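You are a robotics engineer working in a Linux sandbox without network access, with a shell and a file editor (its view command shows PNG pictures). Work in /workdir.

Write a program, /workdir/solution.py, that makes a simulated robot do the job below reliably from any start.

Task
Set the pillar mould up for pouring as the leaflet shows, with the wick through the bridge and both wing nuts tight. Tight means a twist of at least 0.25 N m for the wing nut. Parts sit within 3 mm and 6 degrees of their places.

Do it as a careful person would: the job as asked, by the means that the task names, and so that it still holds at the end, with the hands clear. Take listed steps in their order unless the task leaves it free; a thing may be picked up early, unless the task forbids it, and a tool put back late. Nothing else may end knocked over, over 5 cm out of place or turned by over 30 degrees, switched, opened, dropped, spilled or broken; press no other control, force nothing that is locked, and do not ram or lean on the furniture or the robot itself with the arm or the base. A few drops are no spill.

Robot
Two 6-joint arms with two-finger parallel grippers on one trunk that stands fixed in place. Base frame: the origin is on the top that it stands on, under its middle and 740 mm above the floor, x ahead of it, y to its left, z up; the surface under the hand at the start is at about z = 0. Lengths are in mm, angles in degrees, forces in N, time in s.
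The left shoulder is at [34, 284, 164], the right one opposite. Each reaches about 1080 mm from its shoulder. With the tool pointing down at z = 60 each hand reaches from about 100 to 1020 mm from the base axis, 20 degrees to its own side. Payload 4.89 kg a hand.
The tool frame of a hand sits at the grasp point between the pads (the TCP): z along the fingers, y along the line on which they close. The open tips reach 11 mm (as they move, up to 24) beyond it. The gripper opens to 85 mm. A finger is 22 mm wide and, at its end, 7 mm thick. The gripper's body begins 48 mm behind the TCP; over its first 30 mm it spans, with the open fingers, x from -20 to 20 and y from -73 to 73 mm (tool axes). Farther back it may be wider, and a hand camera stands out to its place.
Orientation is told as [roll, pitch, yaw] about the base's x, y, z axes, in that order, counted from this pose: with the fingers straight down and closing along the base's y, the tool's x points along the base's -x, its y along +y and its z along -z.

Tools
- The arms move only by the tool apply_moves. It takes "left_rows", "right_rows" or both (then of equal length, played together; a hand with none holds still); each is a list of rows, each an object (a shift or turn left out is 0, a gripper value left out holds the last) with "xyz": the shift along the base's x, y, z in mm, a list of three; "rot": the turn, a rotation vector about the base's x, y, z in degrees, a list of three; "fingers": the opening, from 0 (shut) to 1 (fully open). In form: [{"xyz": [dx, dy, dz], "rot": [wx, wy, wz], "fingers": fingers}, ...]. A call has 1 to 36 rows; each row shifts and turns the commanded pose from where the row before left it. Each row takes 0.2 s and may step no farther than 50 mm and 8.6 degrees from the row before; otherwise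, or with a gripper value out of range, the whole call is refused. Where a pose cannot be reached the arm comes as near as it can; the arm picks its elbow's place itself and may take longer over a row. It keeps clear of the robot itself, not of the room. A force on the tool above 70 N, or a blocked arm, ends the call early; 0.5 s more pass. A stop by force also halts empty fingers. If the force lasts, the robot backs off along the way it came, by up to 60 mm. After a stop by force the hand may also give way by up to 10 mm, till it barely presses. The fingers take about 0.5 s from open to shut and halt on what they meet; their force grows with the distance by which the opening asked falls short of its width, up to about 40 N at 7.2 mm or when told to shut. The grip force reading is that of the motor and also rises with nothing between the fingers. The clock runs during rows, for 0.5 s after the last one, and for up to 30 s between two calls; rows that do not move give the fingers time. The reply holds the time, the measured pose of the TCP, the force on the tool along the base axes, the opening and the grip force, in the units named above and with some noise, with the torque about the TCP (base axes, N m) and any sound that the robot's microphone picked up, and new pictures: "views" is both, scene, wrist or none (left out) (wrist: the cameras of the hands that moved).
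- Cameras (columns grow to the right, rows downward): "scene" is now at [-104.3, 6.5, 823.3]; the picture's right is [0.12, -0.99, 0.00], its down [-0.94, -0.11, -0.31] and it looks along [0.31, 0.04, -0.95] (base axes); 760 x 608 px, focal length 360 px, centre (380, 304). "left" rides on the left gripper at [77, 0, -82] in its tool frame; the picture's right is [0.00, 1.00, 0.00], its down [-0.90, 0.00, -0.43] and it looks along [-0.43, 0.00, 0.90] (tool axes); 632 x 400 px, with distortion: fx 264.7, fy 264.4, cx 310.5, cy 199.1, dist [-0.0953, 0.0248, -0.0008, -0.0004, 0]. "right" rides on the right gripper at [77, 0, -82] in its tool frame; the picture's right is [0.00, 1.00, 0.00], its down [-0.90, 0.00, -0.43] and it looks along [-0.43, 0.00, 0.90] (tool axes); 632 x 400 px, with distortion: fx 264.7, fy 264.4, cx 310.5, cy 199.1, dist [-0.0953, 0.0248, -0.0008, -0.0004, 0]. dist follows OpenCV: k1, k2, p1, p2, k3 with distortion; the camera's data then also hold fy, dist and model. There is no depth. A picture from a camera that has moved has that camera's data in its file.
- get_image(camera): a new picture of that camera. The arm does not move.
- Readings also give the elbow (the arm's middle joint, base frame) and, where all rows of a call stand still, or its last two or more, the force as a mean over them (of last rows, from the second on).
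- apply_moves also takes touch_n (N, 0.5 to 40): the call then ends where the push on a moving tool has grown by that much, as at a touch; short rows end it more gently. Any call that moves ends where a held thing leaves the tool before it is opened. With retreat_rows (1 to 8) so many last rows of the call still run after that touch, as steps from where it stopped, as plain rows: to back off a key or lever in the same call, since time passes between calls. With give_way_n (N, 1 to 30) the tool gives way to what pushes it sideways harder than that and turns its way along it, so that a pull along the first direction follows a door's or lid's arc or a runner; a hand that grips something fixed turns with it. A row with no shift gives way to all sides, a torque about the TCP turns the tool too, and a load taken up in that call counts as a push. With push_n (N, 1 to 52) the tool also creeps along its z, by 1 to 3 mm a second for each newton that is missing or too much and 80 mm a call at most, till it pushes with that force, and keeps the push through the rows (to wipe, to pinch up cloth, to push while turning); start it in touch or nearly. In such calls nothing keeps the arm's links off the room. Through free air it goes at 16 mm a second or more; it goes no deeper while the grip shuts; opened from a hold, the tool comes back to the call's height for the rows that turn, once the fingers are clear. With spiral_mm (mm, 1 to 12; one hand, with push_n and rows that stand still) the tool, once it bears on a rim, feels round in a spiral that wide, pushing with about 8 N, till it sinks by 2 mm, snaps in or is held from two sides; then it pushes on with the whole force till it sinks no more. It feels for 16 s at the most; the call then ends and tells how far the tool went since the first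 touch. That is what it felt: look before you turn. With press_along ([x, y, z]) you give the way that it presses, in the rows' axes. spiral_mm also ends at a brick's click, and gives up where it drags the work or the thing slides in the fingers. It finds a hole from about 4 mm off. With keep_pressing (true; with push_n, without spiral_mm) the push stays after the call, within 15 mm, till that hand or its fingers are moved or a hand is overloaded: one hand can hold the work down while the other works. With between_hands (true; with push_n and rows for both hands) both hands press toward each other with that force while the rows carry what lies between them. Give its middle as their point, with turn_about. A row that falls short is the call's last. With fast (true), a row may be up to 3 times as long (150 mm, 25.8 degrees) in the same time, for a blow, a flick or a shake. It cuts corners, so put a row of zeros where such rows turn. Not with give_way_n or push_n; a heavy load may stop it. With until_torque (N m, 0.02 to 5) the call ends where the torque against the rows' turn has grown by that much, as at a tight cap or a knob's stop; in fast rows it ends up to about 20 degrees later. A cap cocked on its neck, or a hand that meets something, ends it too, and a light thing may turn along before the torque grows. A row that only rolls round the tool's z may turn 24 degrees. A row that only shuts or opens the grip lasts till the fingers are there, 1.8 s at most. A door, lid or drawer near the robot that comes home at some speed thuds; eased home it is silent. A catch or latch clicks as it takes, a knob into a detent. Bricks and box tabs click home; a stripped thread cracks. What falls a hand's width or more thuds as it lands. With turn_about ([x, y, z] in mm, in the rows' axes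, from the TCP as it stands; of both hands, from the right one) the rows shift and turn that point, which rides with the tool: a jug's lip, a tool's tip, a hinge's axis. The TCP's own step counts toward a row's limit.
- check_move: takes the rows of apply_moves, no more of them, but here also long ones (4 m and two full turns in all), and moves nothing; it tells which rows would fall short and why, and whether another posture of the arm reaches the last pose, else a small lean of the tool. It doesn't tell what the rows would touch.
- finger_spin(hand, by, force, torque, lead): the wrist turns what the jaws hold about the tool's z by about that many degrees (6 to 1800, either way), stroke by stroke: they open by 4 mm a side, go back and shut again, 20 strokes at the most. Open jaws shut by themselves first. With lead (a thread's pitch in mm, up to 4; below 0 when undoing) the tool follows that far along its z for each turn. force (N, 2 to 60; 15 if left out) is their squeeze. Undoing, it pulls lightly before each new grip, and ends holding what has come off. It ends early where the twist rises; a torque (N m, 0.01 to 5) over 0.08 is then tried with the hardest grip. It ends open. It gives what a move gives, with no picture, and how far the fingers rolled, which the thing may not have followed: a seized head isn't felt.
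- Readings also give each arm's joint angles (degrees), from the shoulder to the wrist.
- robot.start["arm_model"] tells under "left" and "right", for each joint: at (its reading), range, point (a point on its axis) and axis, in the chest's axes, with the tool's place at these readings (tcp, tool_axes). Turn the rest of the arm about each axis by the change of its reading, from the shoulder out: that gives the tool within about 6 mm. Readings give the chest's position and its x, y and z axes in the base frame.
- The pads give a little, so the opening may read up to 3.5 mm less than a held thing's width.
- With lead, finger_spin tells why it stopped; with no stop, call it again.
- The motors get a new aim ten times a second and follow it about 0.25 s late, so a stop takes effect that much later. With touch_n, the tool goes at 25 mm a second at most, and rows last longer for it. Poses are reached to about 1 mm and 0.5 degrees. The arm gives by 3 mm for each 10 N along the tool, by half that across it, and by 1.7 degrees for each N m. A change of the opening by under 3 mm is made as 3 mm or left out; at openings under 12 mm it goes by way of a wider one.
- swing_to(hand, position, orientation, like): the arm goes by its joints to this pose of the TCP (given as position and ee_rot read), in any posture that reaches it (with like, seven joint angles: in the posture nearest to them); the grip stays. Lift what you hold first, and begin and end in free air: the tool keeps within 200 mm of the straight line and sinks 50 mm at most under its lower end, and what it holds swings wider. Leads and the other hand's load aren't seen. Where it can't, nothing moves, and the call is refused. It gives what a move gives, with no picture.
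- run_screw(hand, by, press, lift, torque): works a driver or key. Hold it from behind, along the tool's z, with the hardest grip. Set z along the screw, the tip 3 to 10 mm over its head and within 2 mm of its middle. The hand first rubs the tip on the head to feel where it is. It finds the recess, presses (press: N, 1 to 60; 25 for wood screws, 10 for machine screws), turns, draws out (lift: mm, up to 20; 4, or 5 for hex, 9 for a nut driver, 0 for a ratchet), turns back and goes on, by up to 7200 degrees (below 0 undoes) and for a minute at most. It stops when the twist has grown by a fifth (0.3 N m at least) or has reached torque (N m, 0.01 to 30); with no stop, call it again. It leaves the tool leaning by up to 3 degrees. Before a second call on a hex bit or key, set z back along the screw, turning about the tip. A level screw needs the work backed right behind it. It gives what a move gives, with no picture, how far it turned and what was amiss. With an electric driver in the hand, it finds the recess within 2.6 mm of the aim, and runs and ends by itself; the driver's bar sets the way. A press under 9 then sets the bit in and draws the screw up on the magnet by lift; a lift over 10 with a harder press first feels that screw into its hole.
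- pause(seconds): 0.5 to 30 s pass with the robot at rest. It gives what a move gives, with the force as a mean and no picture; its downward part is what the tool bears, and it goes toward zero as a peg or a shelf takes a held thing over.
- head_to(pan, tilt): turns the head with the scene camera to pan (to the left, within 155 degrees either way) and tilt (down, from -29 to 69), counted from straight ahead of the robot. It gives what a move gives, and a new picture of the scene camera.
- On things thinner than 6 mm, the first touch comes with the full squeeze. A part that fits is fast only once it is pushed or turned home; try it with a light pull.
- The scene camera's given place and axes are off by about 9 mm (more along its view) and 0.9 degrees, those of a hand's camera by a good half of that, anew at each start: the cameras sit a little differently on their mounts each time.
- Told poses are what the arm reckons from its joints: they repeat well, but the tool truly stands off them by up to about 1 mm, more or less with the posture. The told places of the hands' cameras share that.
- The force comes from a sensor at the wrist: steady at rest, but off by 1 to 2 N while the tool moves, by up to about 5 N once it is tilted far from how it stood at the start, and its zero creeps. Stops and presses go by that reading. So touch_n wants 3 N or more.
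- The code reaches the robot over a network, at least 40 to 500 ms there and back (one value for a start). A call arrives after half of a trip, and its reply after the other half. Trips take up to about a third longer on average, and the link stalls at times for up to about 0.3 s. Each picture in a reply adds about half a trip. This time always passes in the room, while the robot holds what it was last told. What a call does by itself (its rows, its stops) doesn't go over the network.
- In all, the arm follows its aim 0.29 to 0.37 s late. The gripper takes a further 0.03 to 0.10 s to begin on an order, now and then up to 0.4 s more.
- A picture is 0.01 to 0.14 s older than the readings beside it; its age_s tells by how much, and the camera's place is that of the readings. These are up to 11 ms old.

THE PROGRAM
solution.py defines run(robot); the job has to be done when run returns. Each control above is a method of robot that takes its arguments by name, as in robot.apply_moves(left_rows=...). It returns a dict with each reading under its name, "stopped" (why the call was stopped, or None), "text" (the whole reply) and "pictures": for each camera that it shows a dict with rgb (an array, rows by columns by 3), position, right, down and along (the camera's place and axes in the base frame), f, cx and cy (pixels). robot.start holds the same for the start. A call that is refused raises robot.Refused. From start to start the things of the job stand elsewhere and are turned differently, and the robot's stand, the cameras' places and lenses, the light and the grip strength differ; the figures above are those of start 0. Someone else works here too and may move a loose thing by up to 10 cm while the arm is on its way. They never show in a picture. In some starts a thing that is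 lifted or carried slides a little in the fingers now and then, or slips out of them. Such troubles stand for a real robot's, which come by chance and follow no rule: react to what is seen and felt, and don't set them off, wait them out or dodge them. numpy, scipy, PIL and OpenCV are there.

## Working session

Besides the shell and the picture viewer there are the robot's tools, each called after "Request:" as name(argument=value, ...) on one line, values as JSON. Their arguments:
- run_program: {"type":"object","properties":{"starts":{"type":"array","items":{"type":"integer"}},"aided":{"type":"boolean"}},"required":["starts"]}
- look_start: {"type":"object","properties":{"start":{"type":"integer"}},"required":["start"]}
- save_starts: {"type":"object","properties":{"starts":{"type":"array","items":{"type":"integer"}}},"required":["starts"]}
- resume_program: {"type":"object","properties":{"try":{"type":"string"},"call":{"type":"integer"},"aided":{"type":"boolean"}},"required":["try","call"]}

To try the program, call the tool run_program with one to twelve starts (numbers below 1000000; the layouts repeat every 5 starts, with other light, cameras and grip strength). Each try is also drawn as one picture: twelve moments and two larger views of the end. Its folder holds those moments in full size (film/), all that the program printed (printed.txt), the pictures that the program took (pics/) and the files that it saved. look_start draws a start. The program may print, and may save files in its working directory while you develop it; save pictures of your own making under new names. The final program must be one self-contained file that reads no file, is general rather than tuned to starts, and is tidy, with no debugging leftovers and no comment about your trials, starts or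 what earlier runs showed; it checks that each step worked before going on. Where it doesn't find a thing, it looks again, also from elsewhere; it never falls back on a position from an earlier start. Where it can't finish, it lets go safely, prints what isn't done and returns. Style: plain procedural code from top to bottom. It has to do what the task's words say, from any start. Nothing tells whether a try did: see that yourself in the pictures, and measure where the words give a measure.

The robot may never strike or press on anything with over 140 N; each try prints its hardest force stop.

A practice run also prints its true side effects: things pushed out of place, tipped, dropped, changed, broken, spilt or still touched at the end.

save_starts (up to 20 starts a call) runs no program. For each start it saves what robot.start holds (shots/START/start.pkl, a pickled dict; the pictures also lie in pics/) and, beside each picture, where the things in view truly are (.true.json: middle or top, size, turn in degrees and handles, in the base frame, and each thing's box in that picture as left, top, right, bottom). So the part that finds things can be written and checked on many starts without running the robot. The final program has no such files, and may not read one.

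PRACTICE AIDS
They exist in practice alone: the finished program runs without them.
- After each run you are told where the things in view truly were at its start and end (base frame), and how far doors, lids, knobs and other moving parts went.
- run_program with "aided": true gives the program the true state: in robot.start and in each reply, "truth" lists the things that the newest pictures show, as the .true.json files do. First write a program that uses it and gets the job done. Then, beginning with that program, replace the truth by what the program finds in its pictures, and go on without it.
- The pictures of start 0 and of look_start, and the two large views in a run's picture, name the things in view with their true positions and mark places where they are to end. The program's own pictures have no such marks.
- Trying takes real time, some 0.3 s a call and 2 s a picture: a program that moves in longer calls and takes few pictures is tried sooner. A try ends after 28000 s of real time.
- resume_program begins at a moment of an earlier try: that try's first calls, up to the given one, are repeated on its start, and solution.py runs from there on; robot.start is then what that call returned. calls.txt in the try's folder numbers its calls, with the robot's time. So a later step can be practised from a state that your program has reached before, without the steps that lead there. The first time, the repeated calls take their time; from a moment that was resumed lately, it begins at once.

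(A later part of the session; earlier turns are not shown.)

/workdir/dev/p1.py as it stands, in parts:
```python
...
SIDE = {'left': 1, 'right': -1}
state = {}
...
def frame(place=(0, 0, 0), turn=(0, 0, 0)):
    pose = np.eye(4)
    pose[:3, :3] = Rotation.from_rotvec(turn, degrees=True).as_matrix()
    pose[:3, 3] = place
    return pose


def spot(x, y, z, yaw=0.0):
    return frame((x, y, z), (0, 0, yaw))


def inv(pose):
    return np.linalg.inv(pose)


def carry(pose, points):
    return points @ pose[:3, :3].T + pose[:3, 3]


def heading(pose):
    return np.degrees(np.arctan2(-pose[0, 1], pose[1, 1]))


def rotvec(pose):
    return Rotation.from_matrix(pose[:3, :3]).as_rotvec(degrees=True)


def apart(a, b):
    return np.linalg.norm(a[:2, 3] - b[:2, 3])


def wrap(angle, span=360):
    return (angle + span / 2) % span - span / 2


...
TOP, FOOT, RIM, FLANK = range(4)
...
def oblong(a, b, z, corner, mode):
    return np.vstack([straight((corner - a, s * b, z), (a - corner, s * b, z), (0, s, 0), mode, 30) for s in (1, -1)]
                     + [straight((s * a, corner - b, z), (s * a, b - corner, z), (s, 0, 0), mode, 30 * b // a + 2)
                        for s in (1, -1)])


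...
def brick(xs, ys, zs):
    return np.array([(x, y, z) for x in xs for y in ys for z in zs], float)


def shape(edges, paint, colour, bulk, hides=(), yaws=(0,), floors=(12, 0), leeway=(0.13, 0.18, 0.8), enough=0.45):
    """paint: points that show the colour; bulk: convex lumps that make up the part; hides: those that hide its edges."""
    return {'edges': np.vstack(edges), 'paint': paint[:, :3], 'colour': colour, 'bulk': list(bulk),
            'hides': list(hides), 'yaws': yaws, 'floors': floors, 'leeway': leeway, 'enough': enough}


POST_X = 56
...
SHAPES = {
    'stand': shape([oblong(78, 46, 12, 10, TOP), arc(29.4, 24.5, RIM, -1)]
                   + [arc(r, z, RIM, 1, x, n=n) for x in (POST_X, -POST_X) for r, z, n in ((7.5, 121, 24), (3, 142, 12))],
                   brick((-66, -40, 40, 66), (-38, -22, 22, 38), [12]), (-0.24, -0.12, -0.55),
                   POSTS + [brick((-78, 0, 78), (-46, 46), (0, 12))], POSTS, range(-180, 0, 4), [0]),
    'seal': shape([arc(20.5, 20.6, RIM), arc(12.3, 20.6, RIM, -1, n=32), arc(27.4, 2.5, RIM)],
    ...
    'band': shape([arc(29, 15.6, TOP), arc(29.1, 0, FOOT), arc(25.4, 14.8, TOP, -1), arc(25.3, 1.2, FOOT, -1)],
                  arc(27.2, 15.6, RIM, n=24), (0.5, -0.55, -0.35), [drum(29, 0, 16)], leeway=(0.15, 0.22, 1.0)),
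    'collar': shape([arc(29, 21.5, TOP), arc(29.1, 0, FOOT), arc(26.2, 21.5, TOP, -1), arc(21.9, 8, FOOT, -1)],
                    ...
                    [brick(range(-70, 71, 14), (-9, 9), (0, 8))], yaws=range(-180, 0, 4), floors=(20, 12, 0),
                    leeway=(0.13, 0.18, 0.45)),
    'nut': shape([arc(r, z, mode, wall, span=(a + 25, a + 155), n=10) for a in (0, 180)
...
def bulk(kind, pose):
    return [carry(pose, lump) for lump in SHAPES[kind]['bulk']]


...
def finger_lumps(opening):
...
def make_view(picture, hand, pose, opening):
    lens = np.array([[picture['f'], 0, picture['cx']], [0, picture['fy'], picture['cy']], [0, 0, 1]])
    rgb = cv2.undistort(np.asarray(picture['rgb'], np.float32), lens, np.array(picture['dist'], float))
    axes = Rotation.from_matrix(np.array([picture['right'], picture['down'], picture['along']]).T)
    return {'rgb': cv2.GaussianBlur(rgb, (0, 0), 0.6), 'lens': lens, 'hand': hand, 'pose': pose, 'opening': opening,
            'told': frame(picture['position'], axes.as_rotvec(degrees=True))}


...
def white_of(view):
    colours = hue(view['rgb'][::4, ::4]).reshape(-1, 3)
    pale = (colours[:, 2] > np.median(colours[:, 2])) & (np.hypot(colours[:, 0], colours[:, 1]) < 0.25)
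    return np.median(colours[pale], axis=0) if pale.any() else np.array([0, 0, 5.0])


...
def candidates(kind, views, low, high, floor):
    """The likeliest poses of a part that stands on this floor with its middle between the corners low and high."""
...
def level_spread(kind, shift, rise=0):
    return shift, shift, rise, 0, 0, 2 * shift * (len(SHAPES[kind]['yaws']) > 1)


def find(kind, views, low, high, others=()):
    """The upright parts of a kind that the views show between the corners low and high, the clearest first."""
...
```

```bash
cd /workdir/dev; python - <<'E'
s=open('p1.py').read()
s=s.replace("enough=0.45)","enough=0.5)").replace("leeway=(0.15, 0.22, 1.0))","leeway=(0.15, 0.22, 1.0), enough=0.45)").replace("leeway=(0.13, 0.18, 0.45))","leeway=(0.13, 0.18, 0.45), enough=0.55)")
open('p1.py','w').write(s)
E
cat > p2.py <<'E'


# ---------------------------------------------------------------- moving

CAMERA_AT = np.array([-77.0, 0.0, 81.8])
STILL = {'xyz': [0, 0, 0]}
TRAVEL_Z = 280
READY = (280, 100, 400, 0)
WAY_TO_PARK = ((260, 286, 520, 0), (180, 249, 520, 0), (97, 244, 520, 0), (4, 249, 520, -45), (-74, 300, 520, -90))


def reading(name):
    return np.array(state['reply'][state['hand'] + '_' + name], float)


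def hand_pose():
    turn = Rotation.from_euler('xyz', reading('ee_rot'), degrees=True).as_rotvec(degrees=True)
    return frame(reading('position') - state['bias'].get(state['hand'], 0), turn)


def own(x, y, z, yaw):
    """An upright hand pose, with y and yaw counted toward the working arm's own side."""
    side = SIDE[state['hand']]
    return spot(x, side * y, z, side * yaw)


def wrist_middle():
    return -57 * SIDE[state['hand']]


def wrist_turn(pose):
    """How far the wrist has to roll from the middle of its range for this pose."""
    return wrap(heading(pose) - wrist_middle())


def raised(pose, by):
    return spot(0, 0, by) @ pose


def at_height(pose, z):
    return raised(pose, z - pose[2, 3])


def by_air(start, end):
    """The corners of a way from start to end that passes over everything."""
    if apart(start, end) < 15 and abs(wrist_turn(end) - wrist_turn(start)) < 10:
        return [end]
    return [at_height(start, max(start[2, 3], TRAVEL_Z)), at_height(end, max(end[2, 3], TRAVEL_Z)), end]


def rows_through(poses, step=45, swing=8):
    rows = []
    for start, end in zip([hand_pose(), *poses], poses):
        shift, roll = end[:3, 3] - start[:3, 3], wrist_turn(end) - wrist_turn(start)
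        lean = rotvec(spot(0, 0, 0, -roll) @ end @ inv(start))
        n = 1 + int(max(np.linalg.norm(shift) / step, np.hypot(roll, np.linalg.norm(lean)) / swing))
        turns = [spot(0, 0, 0, roll * t) @ frame(turn=lean * t) for t in np.linspace(0, 1, n + 1)]
        rows += [{'xyz': (shift / n).tolist(), 'rot': rotvec(b @ inv(a)).tolist()} for a, b in zip(turns, turns[1:])]
        rows.append(STILL)
    return rows


def reachable(*poses):
    rows = rows_through(poses, 1000, 90)
    return 'every row is in reach' in state['robot'].check_move(**{state['hand'] + '_rows': rows})['text']


def play(rows, views='none', **options):
    """Runs the rows, and tells whether they ran to their end."""
    for i in range(0, len(rows), 36):
        state['reply'] = state['robot'].apply_moves(**{state['hand'] + '_rows': rows[i:i + 36]}, **options,
                                                    views=views if i + 36 >= len(rows) else 'none')
        if state['reply']['stopped']:
            return False
    return True


def go(*poses, opening=None, step=45, **options):
    rows = rows_through(poses, step)
    if opening is not None:
        rows[0] = dict(rows[0], fingers=opening / 85)
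    if not play(rows + [STILL] * ('views' in options), **options):
        raise RuntimeError('the arm was stopped on its way: ' + state['reply']['stopped'])
    if np.linalg.norm((hand_pose() - poses[-1])[:3, 3]) > 5:
        raise RuntimeError('the arm fell short')


def look(*poses, **options):
    go(*poses, views='wrist', **options)
    return make_view(state['reply']['pictures'][state['hand']], state['hand'], hand_pose(), reading('gripper_width'))


def settle(pose):
    for _ in range(4):
        miss = inv(pose) @ hand_pose()
        if np.linalg.norm(miss[:3, 3]) > 0.3 or np.linalg.norm(rotvec(miss)) > 0.25:
            go(pose, step=10)


def grip(opening):
    play([{'fingers': opening / 85}, STILL, STILL])


def sink(z, push):
    """Goes gently down to the height z, or till it has met the push."""
    depth = round(hand_pose()[2, 3] - z)
    play([{'xyz': [0, 0, -1]}] * depth, touch_n=push)


def rise():
    start = hand_pose()
    go(at_height(start, max(start[2, 3], TRAVEL_Z)), step=25)


def change_hands():
    rise()
    go(own(*READY), *(own(*corner) for corner in WAY_TO_PARK), opening=85)
    state['hand'] = 'left' if state['hand'] == 'right' else 'right'
    go(*(own(*corner) for corner in WAY_TO_PARK[::-1]), own(*READY))


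def clearance(pose, opening, lumps):
    """The least gap between the lumps and a hand that comes straight down to this pose."""
    points = carry(inv(pose), np.vstack(lumps))
    hand = finger_lumps(opening) + [brick((-102, 54), (-30, 30), [80])]
    return min(np.c_[lump.min(axis=0) - points, (points - lump.max(axis=0))[:, :2]].max(axis=1).min() for lump in hand)


# ---------------------------------------------------------------- finding the stand and the parts

STAND_AREA = (40, -200), (340, 200)
OVERVIEWS = ((230, 0, 290, 0), (250, -50, 330, 20), (200, 50, 290, -25))
AROUND_STAND = ((20, 0, 200, 0), (20, 40, 190, 50), (10, -70, 200, 0), (30, -50, 240, -45), (0, -10, 190, -90))
SURVEYS = ((150, -230, 290, -90), (240, -270, 290, -70), (90, -200, 300, -110), (230, -40, 300, -15))


def mounted_bulk():
    return [lump for kind, seat in state['mounted'] for lump in bulk(kind, state['stand'] @ seat)]


def note_stand(pose):
    """Keeps the stand's pose; its two ends look alike, so each keeps the name that it had."""
    before = state.get('stand', pose)
    state['stand'] = pose @ spot(0, 0, 0, 180 * (abs(wrap(heading(pose) - heading(before))) > 90))


def calibrate():
    """Finds the stand, and from several views of it how this hand's camera really sits."""
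    hand = state['hand']
    for overview in OVERVIEWS:
        state['eye'][hand] = np.eye(4)
        view = look(*by_air(hand_pose(), own(*overview)), opening=85)
        state['white'][hand] = white_of(view)
        for guess in candidates('stand', [view], *STAND_AREA, 0)[:1]:
            note_stand(guess)
            poses = [frame(guess[:3, 3]) @ own(*offset) for offset in AROUND_STAND]
            views = [look(pose) for pose in poses if reachable(pose)]
            if len(views) < 4:
                continue
            for rows, reaches in ((slice(98), (14, 8, 4)), (slice(None), (4, 3, 2, 1.5))):
                state['stand'], merit = fit('stand', state['stand'], views, level_spread('stand', 10), mounted_bulk(),
                                            reaches=reaches, eye_spread=(5, 5, 8, 1, 1, 1), rows=rows)
            if merit > 0.65:
                state['calibrated'].add(hand)
                return
    raise RuntimeError('the stand was not found')


def follow_stand(view, others=()):
    """Brings the stand's pose up to date from a view. Tells whether the stand is still about where it was."""
    before = state['stand']
    pose, merit = fit('stand', before, [view], level_spread('stand', 2), mounted_bulk() + list(others), reaches=(4, 2.5, 1.5))
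    if merit < 0.45:
        for overview in OVERVIEWS:
            view = look(*by_air(hand_pose(), own(*overview)))
            for pose in find('stand', [view], *STAND_AREA)[:1]:
                note_stand(pose)
                return False
        raise RuntimeError('the stand was not found')
    state['stand'] = pose
    return apart(pose, before) < 5


def survey(wanted, looks):
    """Looks over the side across from the working arm for a loose part. Gives its pose, and the other things' bulk."""
    side = SIDE[state['hand']]
    low, high = (-40, min(90 * side, -430 * side)), (340, max(90 * side, -430 * side))
    for pose in SURVEYS[:looks]:
        view = look(*by_air(hand_pose(), own(*pose)), opening=85)
        lumps = bulk('stand', state['stand']) + mounted_bulk()
        kinds = {kind for kind, _ in STEPS[len(state['mounted']):]}
        loose = [(kind, part) for kind in sorted(kinds) for part in find(kind, [view], low, high, lumps)]
        for kind, part in sorted(loose, key=lambda pair: apart(pair[1], state['stand'])):
            if kind == wanted:
                return view, part, lumps + [lump for other, at in loose if at is not part for lump in bulk(other, at)]
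    return None


def seek(kind):
    """Finds a loose part with the hand that can reach it."""
    for turn, looks in enumerate((2, 4, 4)):
        if turn:
            change_hands()
        if state['hand'] not in state['calibrated']:
            calibrate()
        found = survey(kind, looks)
        if found:
            return found
    raise RuntimeError('it was not found standing anywhere')


# ---------------------------------------------------------------- the job

STEPS = [('seal', spot(0, 0, 14)), ('wick', spot(0, 0, 31)), ('shell', spot(0, 0, 17, 90)), ('shell', spot(0, 0, 17, -90)),
         ('band', spot(0, 0, 61)), ('collar', spot(0, 0, 99)), ('bridge', spot(0, 0, 121)),
         ('nut', spot(POST_X, 0, 136)), ('nut', spot(-POST_X, 0, 136))]
ROUND = range(0, 360, 15)
# grasp: the TCP in the part's frame, at one of the yaws; open, shut, free: the openings to come in, hold and let go;
# entry: the height of the part's foot where it can first touch; pushes: the forces that it may be lowered with.
HOLDS = {
    'seal': dict(grasp=(0, 0, 36), yaws=ROUND, open=58, shut=38, free=58, entry=24.5, pushes=(4, 4)),
    'wick': dict(grasp=(0, 0, 117), yaws=ROUND, open=30, shut=0, free=20, entry=35, pushes=(4,)),
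    'shell': dict(grasp=(22, 0, 106), yaws=(90, -90), open=24, shut=0, free=9.5, entry=35, pushes=(4, 4)),
    'band': dict(grasp=(0, 0, 28), yaws=ROUND, open=74, shut=52, free=74, entry=107, pushes=(4, 8)),
    'collar': dict(grasp=(0, 0, 26), yaws=ROUND, open=74, shut=52, free=74, entry=107, pushes=(4, 8)),
    'bridge': dict(grasp=(0, 0, 25.5), yaws=(0, 180), open=40, shut=0, free=40, entry=142, pushes=(4, 8, 12)),
    'nut': dict(grasp=(0, 0, 26.5), yaws=(0, 180), open=36, shut=0, free=46, entry=142, pushes=(4, 8, 12)),
}
HOVER_Z = 155
LOWEST_OVER_WICK = 92.5


def stroke_start():
    return wrist_middle() + 120


def seats_for(kind, seat, held):
    """The ways that the held part may sit on its seat with the hand clear of the posts, the easiest for the wrist first."""
    if kind in ('shell', 'bridge'):
        yaws = (0, 180) if kind == 'bridge' else (0,)
    else:
        hand_yaws = {'seal': (42, 138, -42, -138), 'wick': (42, 138, -42, -138), 'band': (0, 180), 'collar': (0, 180),
                     'nut': [stroke_start() - heading(state['stand'])]}[kind]
        yaws = [yaw - heading(inv(held)) for yaw in hand_yaws]
    return sorted((seat @ spot(0, 0, 0, yaw) for yaw in yaws), key=lambda s: abs(wrist_turn(state['stand'] @ s @ inv(held))))


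def plan(kind, part, seat, lumps):
    """Chooses a grasp that is clear of the lumps and in reach, both at the part and at its seat."""
    hold, options = HOLDS[kind], []
    for yaw in hold['yaws']:
        for lean in (0, 5, -5, 10, -10):
            grasp = spot(*hold['grasp'], yaw) @ frame(turn=(0, lean, 0))
            gap = clearance(part @ grasp, hold['open'], lumps)
            awkward = abs(wrap(heading(part @ grasp) + 90 * SIDE[state['hand']]))
            if gap > -3:
                options.append((awkward + 12 * abs(lean) + 10 * max(0, 15 - gap), grasp))
    for _, grasp in sorted(options, key=lambda pair: pair[0])[:30]:
        for way in seats_for(kind, seat, inv(grasp))[:2]:
            if reachable(*by_air(hand_pose(), part @ grasp), *by_air(part @ grasp, state['stand'] @ way @ grasp)):
                return grasp, way
    raise RuntimeError('there is no clear way to take it')


def refit(kind, part, views, lumps, limit):
    pose, merit = fit(kind, part, views, level_spread(kind, 2), lumps, reaches=(4, 2.5, 1.5))
    if merit < 0.75 * SHAPES[kind]['enough'] or apart(pose, part) > limit:
        raise RuntimeError('it is not where it was seen')
    return pose


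def holding(kind):
    return HOLDS[kind]['shut'] + 1.2 < reading('gripper_width') < HOLDS[kind]['open'] - 8


def pick(kind, seat):
    """Takes a loose part up. Gives its pose in the hand and the way that it is to sit on its seat."""
    hold = HOLDS[kind]
    first, part, lumps = seek(kind)
    grasp, way = plan(kind, part, seat, lumps)
    above = at_height(part @ grasp, max(175, (part @ grasp)[2, 3] + 90))
    far = look(*by_air(hand_pose(), above @ spot(25, 30, 0)), opening=hold['open'])
    found = find(kind, [first, far], part[:2, 3] - 25, part[:2, 3] + 25)
    if not found:
        raise RuntimeError('it is not where it was seen')
    if kind != 'shell':
        found[0] = found[0] @ spot(0, 0, 0, wrap(heading(part) - heading(found[0]), 180) - wrap(heading(part) - heading(found[0])))
    part = found[0]
    near = look(at_height(part @ grasp, above[2, 3]), raised(part @ grasp, 35))
    floors = [fit(kind, at_height(part, z), [first, far, near], level_spread(kind, 4)) for z in SHAPES[kind]['floors']]
    part = refit(kind, max(floors, key=lambda pair: pair[1])[0], [near], (), 4)
    go(raised(part @ grasp, 35))
    part = refit(kind, part, [look(part @ grasp, step=5, touch_n=8)], (), 3)
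    settle(part @ grasp)
    state['taken'] = kind, hand_pose()
    grip(hold['shut'])
    if not holding(kind):
        raise RuntimeError('the fingers closed on nothing')
    held = inv(hand_pose()) @ part
    held[1, 3] = inv(grasp)[1, 3]
    go(raised(hand_pose(), 30), step=15)
    return held, way


def follow_held(kind, held, view):
    """The held part's pose in the hand as the view shows it: it may have slid."""
    if not holding(kind):
        raise RuntimeError('it slipped out of the fingers')
    squash = np.diag([1, 0.94 if kind == 'seal' else 1, 1, 1])
    squash = inv(frame(turn=rotvec(held))) @ squash @ frame(turn=rotvec(held))
    pivot = view['pose'] @ spot(*held[:2, 3], -15)
    twist = {'nut': 10, 'shell': 2, 'bridge': 0.5}.get(kind, 0)
    still, merit = fit(kind, view['pose'] @ held @ squash, [view], (1, 0.3, 0, 0, 0, twist), pivot=pivot, reaches=(2, 1.5))
    slid, better = fit(kind, view['pose'] @ held @ squash, [view], (4, 0.3, 4, 0, 6, twist), pivot=pivot, reaches=(10, 6, 3, 2, 1.5))
    if better > merit + 0.12:
        still, merit = slid, better
    return inv(view['pose']) @ still @ inv(squash) if merit > SHAPES[kind]['enough'] else held


def lower_onto(kind, seat, held):
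    """From just over its seat, lowers the held part by touch. Tells whether it went home."""
    goal = state['stand'] @ seat @ inv(held)
    if kind == 'shell':
        sink(goal[2, 3] + 13, 4)
        if hand_pose()[2, 3] > goal[2, 3] + 15:
            return False
        go(at_height(state['stand'] @ seat @ spot(-0.3, 0, 0) @ inv(held), hand_pose()[2, 3]), step=1)
    lowest = max(goal[2, 3] - 4, LOWEST_OVER_WICK if kind == 'band' else 0)
    for push in HOLDS[kind]['pushes']:
        sink(lowest, push)
        if hand_pose()[2, 3] < max(goal[2, 3] + 2.5, lowest + 1):
            return True
    return False


def put(kind, seat, held):
    """Sets the held part on its seat and opens the fingers."""
    aside = seat @ spot(3 * (kind == 'shell'), 0, 0)
    for _ in range(5):
        for z in (HOVER_Z, HOLDS[kind]['entry'] + 6):
            view = look(*by_air(hand_pose(), at_height(state['stand'] @ aside, z) @ inv(held)), step=45 if z == HOVER_Z else 25)
            held = follow_held(kind, held, view)
            if not follow_stand(view, bulk(kind, view['pose'] @ held)):
                break
        else:
            settle(at_height(state['stand'] @ aside, z) @ inv(held))
            if lower_onto(kind, seat, held):
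                grip(HOLDS[kind]['free'])
                state['taken'] = None
                return
            go(raised(hand_pose(), 10), step=5)
    raise RuntimeError('it would not go onto its seat')


def seated(kind, seat):
    """Draws the hand back and looks whether the part sits on its seat."""
    go(raised(hand_pose(), 15), step=5)
    view = look(at_height(hand_pose(), max(200, hand_pose()[2, 3] + 20)), step=25)
    place = state['stand'] @ seat
    follow_stand(view, bulk(kind, place))
    place = state['stand'] @ seat
    lumps = mounted_bulk() + bulk('stand', state['stand'])[:4]
    pose, merit = fit(kind, place, [view], level_spread(kind, 1.5, 1.5), lumps, reaches=(4, 2.5, 1.5))
    return merit > 0.5 * SHAPES[kind]['enough'] and np.linalg.norm((pose - place)[:3, 3]) < 3


def roll(angle, stride, lead=0.0):
    n = 1 + int(abs(angle) / stride)
    return [{'xyz': [0, 0, lead * angle / n / 360], 'rot': [0, 0, angle / n]}] * n


def tighten(seat):
    """With the open fingers round a nut on its stud, runs it down by half turns and tightens it."""
    post = (state['stand'] @ seat)[:2, 3]
    for stroke in range(16):
        z = max(seat[2, 3] + HOLDS['nut']['grasp'][2] - 0.625 * stroke, 157)
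        if stroke:
            play([{'fingers': HOLDS['nut']['free'] / 85}] + roll(120 - wrist_turn(hand_pose()), 23))
        go(spot(*post, z, stroke_start()))
        idle = reading('torque')[2]
        press = {'xyz': [0, 0, -1 if stroke == 0 else 0]}
        if not play([{'fingers': 0}, press] + roll(-180, 15.1, 1.25 * (z > 157)), until_torque=0.2):
            break
    else:
        raise RuntimeError('the nut does not bind')
    pressed = False
    while wrist_turn(hand_pose()) > -165:
        play(roll(-4, 2.1))
        twist = reading('torque')[2] - idle
        if twist > 0.2 and not pressed:
            pressed = play([{'xyz': [0, 0, -1]}] * 4)
        if twist > 0.62:
            break
    play(roll(6, 3.1) + [{'xyz': [0, 0, 4 * pressed]}])
    grip(HOLDS['nut']['free'])
    if twist <= 0.62 or stroke < 7:
        raise RuntimeError('the nut did not come tight')


def let_go():
    """Puts whatever the hand holds back where it was taken from, and draws the hand up."""
    if state['taken'] and holding(state['taken'][0]):
        kind, pose = state['taken']
        rise()
        go(*by_air(hand_pose(), raised(pose, 20)))
        sink(pose[2, 3] - 4, 4)
        grip(HOLDS[kind]['open'])
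    state['taken'] = None
    rise()


def mount(kind, seat):
    held, way = pick(kind, seat)
    put(kind, way, held)
    if kind == 'nut':
        tighten(seat)
        way = at_height(seat, 129) @ spot(0, 0, 0, heading(hand_pose()) - heading(state['stand']))
    if not seated(kind, way):
        raise RuntimeError('it does not sit on its seat')
    state['mounted'].append((kind, way))


def run(robot):
    state.update(robot=robot, reply=robot.start, bias={}, eye={}, white={}, calibrated=set(), mounted=[], taken=None)
    for state['hand'] in ('right', 'left'):
        told = robot.start['pictures'][state['hand']]['position']
        state['bias'][state['hand']] = carry(hand_pose(), CAMERA_AT) - told
        go(at_height(hand_pose(), 400))
    go(*(own(*corner) for corner in WAY_TO_PARK))
    state['hand'] = 'right'
    go(own(*READY))
    for kind, seat in STEPS:
        for attempt in range(4):
            try:
                mount(kind, seat)
                break
            except (RuntimeError, robot.Refused) as trouble:
                print(f'{kind}: {trouble}')
                let_go()
        else:
            print('Not done:', ', '.join(kind for kind, _ in STEPS[len(state['mounted']):]))
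            return
    rise()
    go(own(*READY), opening=85)
    print('The mould is set up and both wing nuts are tight.')
E
cat > tail.py <<'E'


# ======== development hooks
import pickle as _pk, sys as _sys
np.set_printoptions(precision=1, suppress=True, linewidth=200)
_FULL = {'stand': 'mould stand', 'seal': 'pink mould seal', 'wick': 'long wick', 'shell': 'mould shell', 'band': 'orange clamp', 'collar': 'blue pouring', 'bridge': 'wick bridge', 'nut': 'wing nut'}
_D = {'n': 0, 'truth': None, 'log': open('log.txt', 'w'), 'kind': 'stand'}
def _log(*a): print(*a, file=_D['log'], flush=True)
def _true(kind, near):
    out = []
    for t in _D['truth'] or []:
        if _FULL[kind] in t['name']:
            a = t['yaw']; p = np.array(t['centre'][:2] + [t['foot_top_z'][0]])
            if kind == 'shell': a += 90; p = p - 13.65 * np.array([np.cos(np.radians(a)), np.sin(np.radians(a)), 0])
            out.append((spot(*p, a), t['tilt']))
    return min(out, key=lambda o: apart(o[0], near)) if out else None
_look, _fit, _play, _mount, _held, _plan = look, fit, play, mount, follow_held, plan
def look(*a, **k):
    v = _look(*a, **k); r = state['reply']; tag = _sys._getframe(1).f_code.co_name.strip('<>'); _D['truth'] = r.get('truth')
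    name = '%03d_%s_%s' % (_D['n'], _D['kind'], tag); _D['n'] += 1
    _pk.dump({'pic': r['pictures'][state['hand']], 'pose': v['pose'], 'truth': r.get('truth'), 'w': float(v['opening']), 'h': state['hand'],
              'state': {k: state.get(k) for k in ('eye', 'white', 'stand', 'mounted', 'bias')}}, open(name + '.pkl', 'wb'))
    _log('LOOK', name, 't', r['t'], v['pose'][:3, 3], 'yaw %.0f' % heading(v['pose']), 'w', v['opening'])
    return v
def fit(kind, guess, *a, **k):
    M, q = _fit(kind, guess, *a, **k); who = _sys._getframe(1).f_code.co_name
    if 'find' not in (who, _sys._getframe(2).f_code.co_name) or q > 0.35:
        t = _true(kind, M); d = inv(guess) @ M
        _log('   fit', who, kind, 'q %.2f' % q, M[:3, 3], 'moved', d[:3, 3], rotvec(d), '' if t is None else 'err %s yaw %.0f tilt %s' % ((M - t[0])[:3, 3], wrap(heading(M) - heading(t[0]), 180), t[1]))
    return M, q
def play(rows, **k):
    ok = _play(rows, **k); r = state['reply']; who = _sys._getframe(1).f_code.co_name
    if who != 'go' or not ok or r.get('sound'): _log('  ', who, len(rows), 'ok' if ok else r['stopped'][:70], hand_pose()[:3, 3], 'yaw %.0f' % heading(hand_pose()), 'F', reading('wrist_force'), 'Tz %.2f' % reading('torque')[2], 'w', reading('gripper_width'), r.get('sound') or '')
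    return ok
def follow_held(kind, held, view):
    X = _held(kind, held, view); t = _true(kind, view['pose'] @ X)
    _log('   HELD', kind, X[:3, 3], rotvec(X), '' if t is None else 'true %s yaw %.0f tilt %s' % ((inv(view['pose']) @ t[0])[:3, 3], wrap(heading(t[0]) - heading(view['pose'])), t[1]))
    return X
def plan(kind, part, *a):
    g, w = _plan(kind, part, *a); _log('   PLAN', kind, 'yaw %.0f' % heading(part @ g), 'lean', rotvec(spot(0, 0, 0, -heading(g)) @ g), 'gap %.0f' % clearance(part @ g, HOLDS[kind]['open'], a[1]))
    return g, w
def mount(kind, seat):
    _D['kind'] = kind; _log('=====', kind)
    try: _mount(kind, seat)
    except Exception as e: _log('TROUBLE', kind, repr(e)); raise
E
cat > mk.sh <<'E'
cd /workdir/dev
if [ "$1" = clean ]; then cat p1.py p2.py | grep -v "state\['dbg'\]" > ../solution.py; else cat p1.py p2.py tail.py > ../solution.py; fi
python -m py_compile ../solution.py && echo built
E
sh mk.sh; python - <<'E'
import sys; sys.path.insert(0,'/workdir/dev')
from p1 import *
print(len(oblong(78,46,12,10,TOP)))
E
grep -h -m2 -i "every row" -r /workdir/runs/0*/printed.txt | head -3; grep -il "sound" /workdir/runs/*/printed.txt | head
```

```text
built
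98
left (119, 203, 100) 0 every row is in reach
left (119, 203, 100) 45 every row is in reach
every row is in reach
```

Request:
run_program(starts=[5], aided=true)

```text
start 5: the program ran to its end; ended at 758 s after 343 calls; force stops 0; side effects: none; picture: runs/020_start5/film.png
truly, at the start (base frame, mm): mould stand middle [188.0, 30.0, 71.0], turned -85.0 degrees; long wick middle [119.0, 203.0, 66.0], turned -86.0 degrees; mould shell middle [208.0, 300.0, 57.0], turned -86.0 degrees; mould shell middle [215.0, 212.0, 57.0], turned -86.0 degrees; orange clamp band middle [103.0, -167.0, 20.0], turned -83.0 degrees; blue pouring collar middle [113.0, -259.0, 23.0], turned -83.0 degrees; wick bridge middle [193.0, -203.0, 24.0], turned -83.0 degrees; wing nut middle [32.0, -182.0, 22.0], turned -83.0 degrees; wing nut middle [41.0, -261.0, 22.0], turned -83.0 degrees; pillar mould leaflet middle [441.0, 61.0, 133.0], turned -101.0 degrees
truly, at the end (base frame, mm): mould stand middle [186.0, 31.0, 71.0], turned -86.0 degrees; pink mould seal middle [187.0, 31.0, 24.0], turned 175.0 degrees; long wick middle [187.0, 31.0, 84.0], turned -124.0 degrees; mould shell middle [173.0, 31.0, 62.0], turned 93.0 degrees; mould shell middle [201.0, 32.0, 62.0], turned -87.0 degrees; orange clamp band middle [187.0, 31.0, 69.0], turned -48.0 degrees; blue pouring collar middle [187.0, 31.0, 110.0], turned -79.0 degrees; wick bridge middle [186.0, 31.0, 125.0], turned -87.0 degrees; wing nut middle [190.0, -25.0, 139.0], turned 24.0 degrees; wing nut middle [183.0, 87.0, 139.0], turned 30.0 degrees; pillar mould leaflet middle [441.0, 61.0, 133.0], turned -101.0 degrees; shell board middle [168.0, 253.0, 7.0], turned -86.0 degrees
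The mould is set up and both wing nuts are tight.
```

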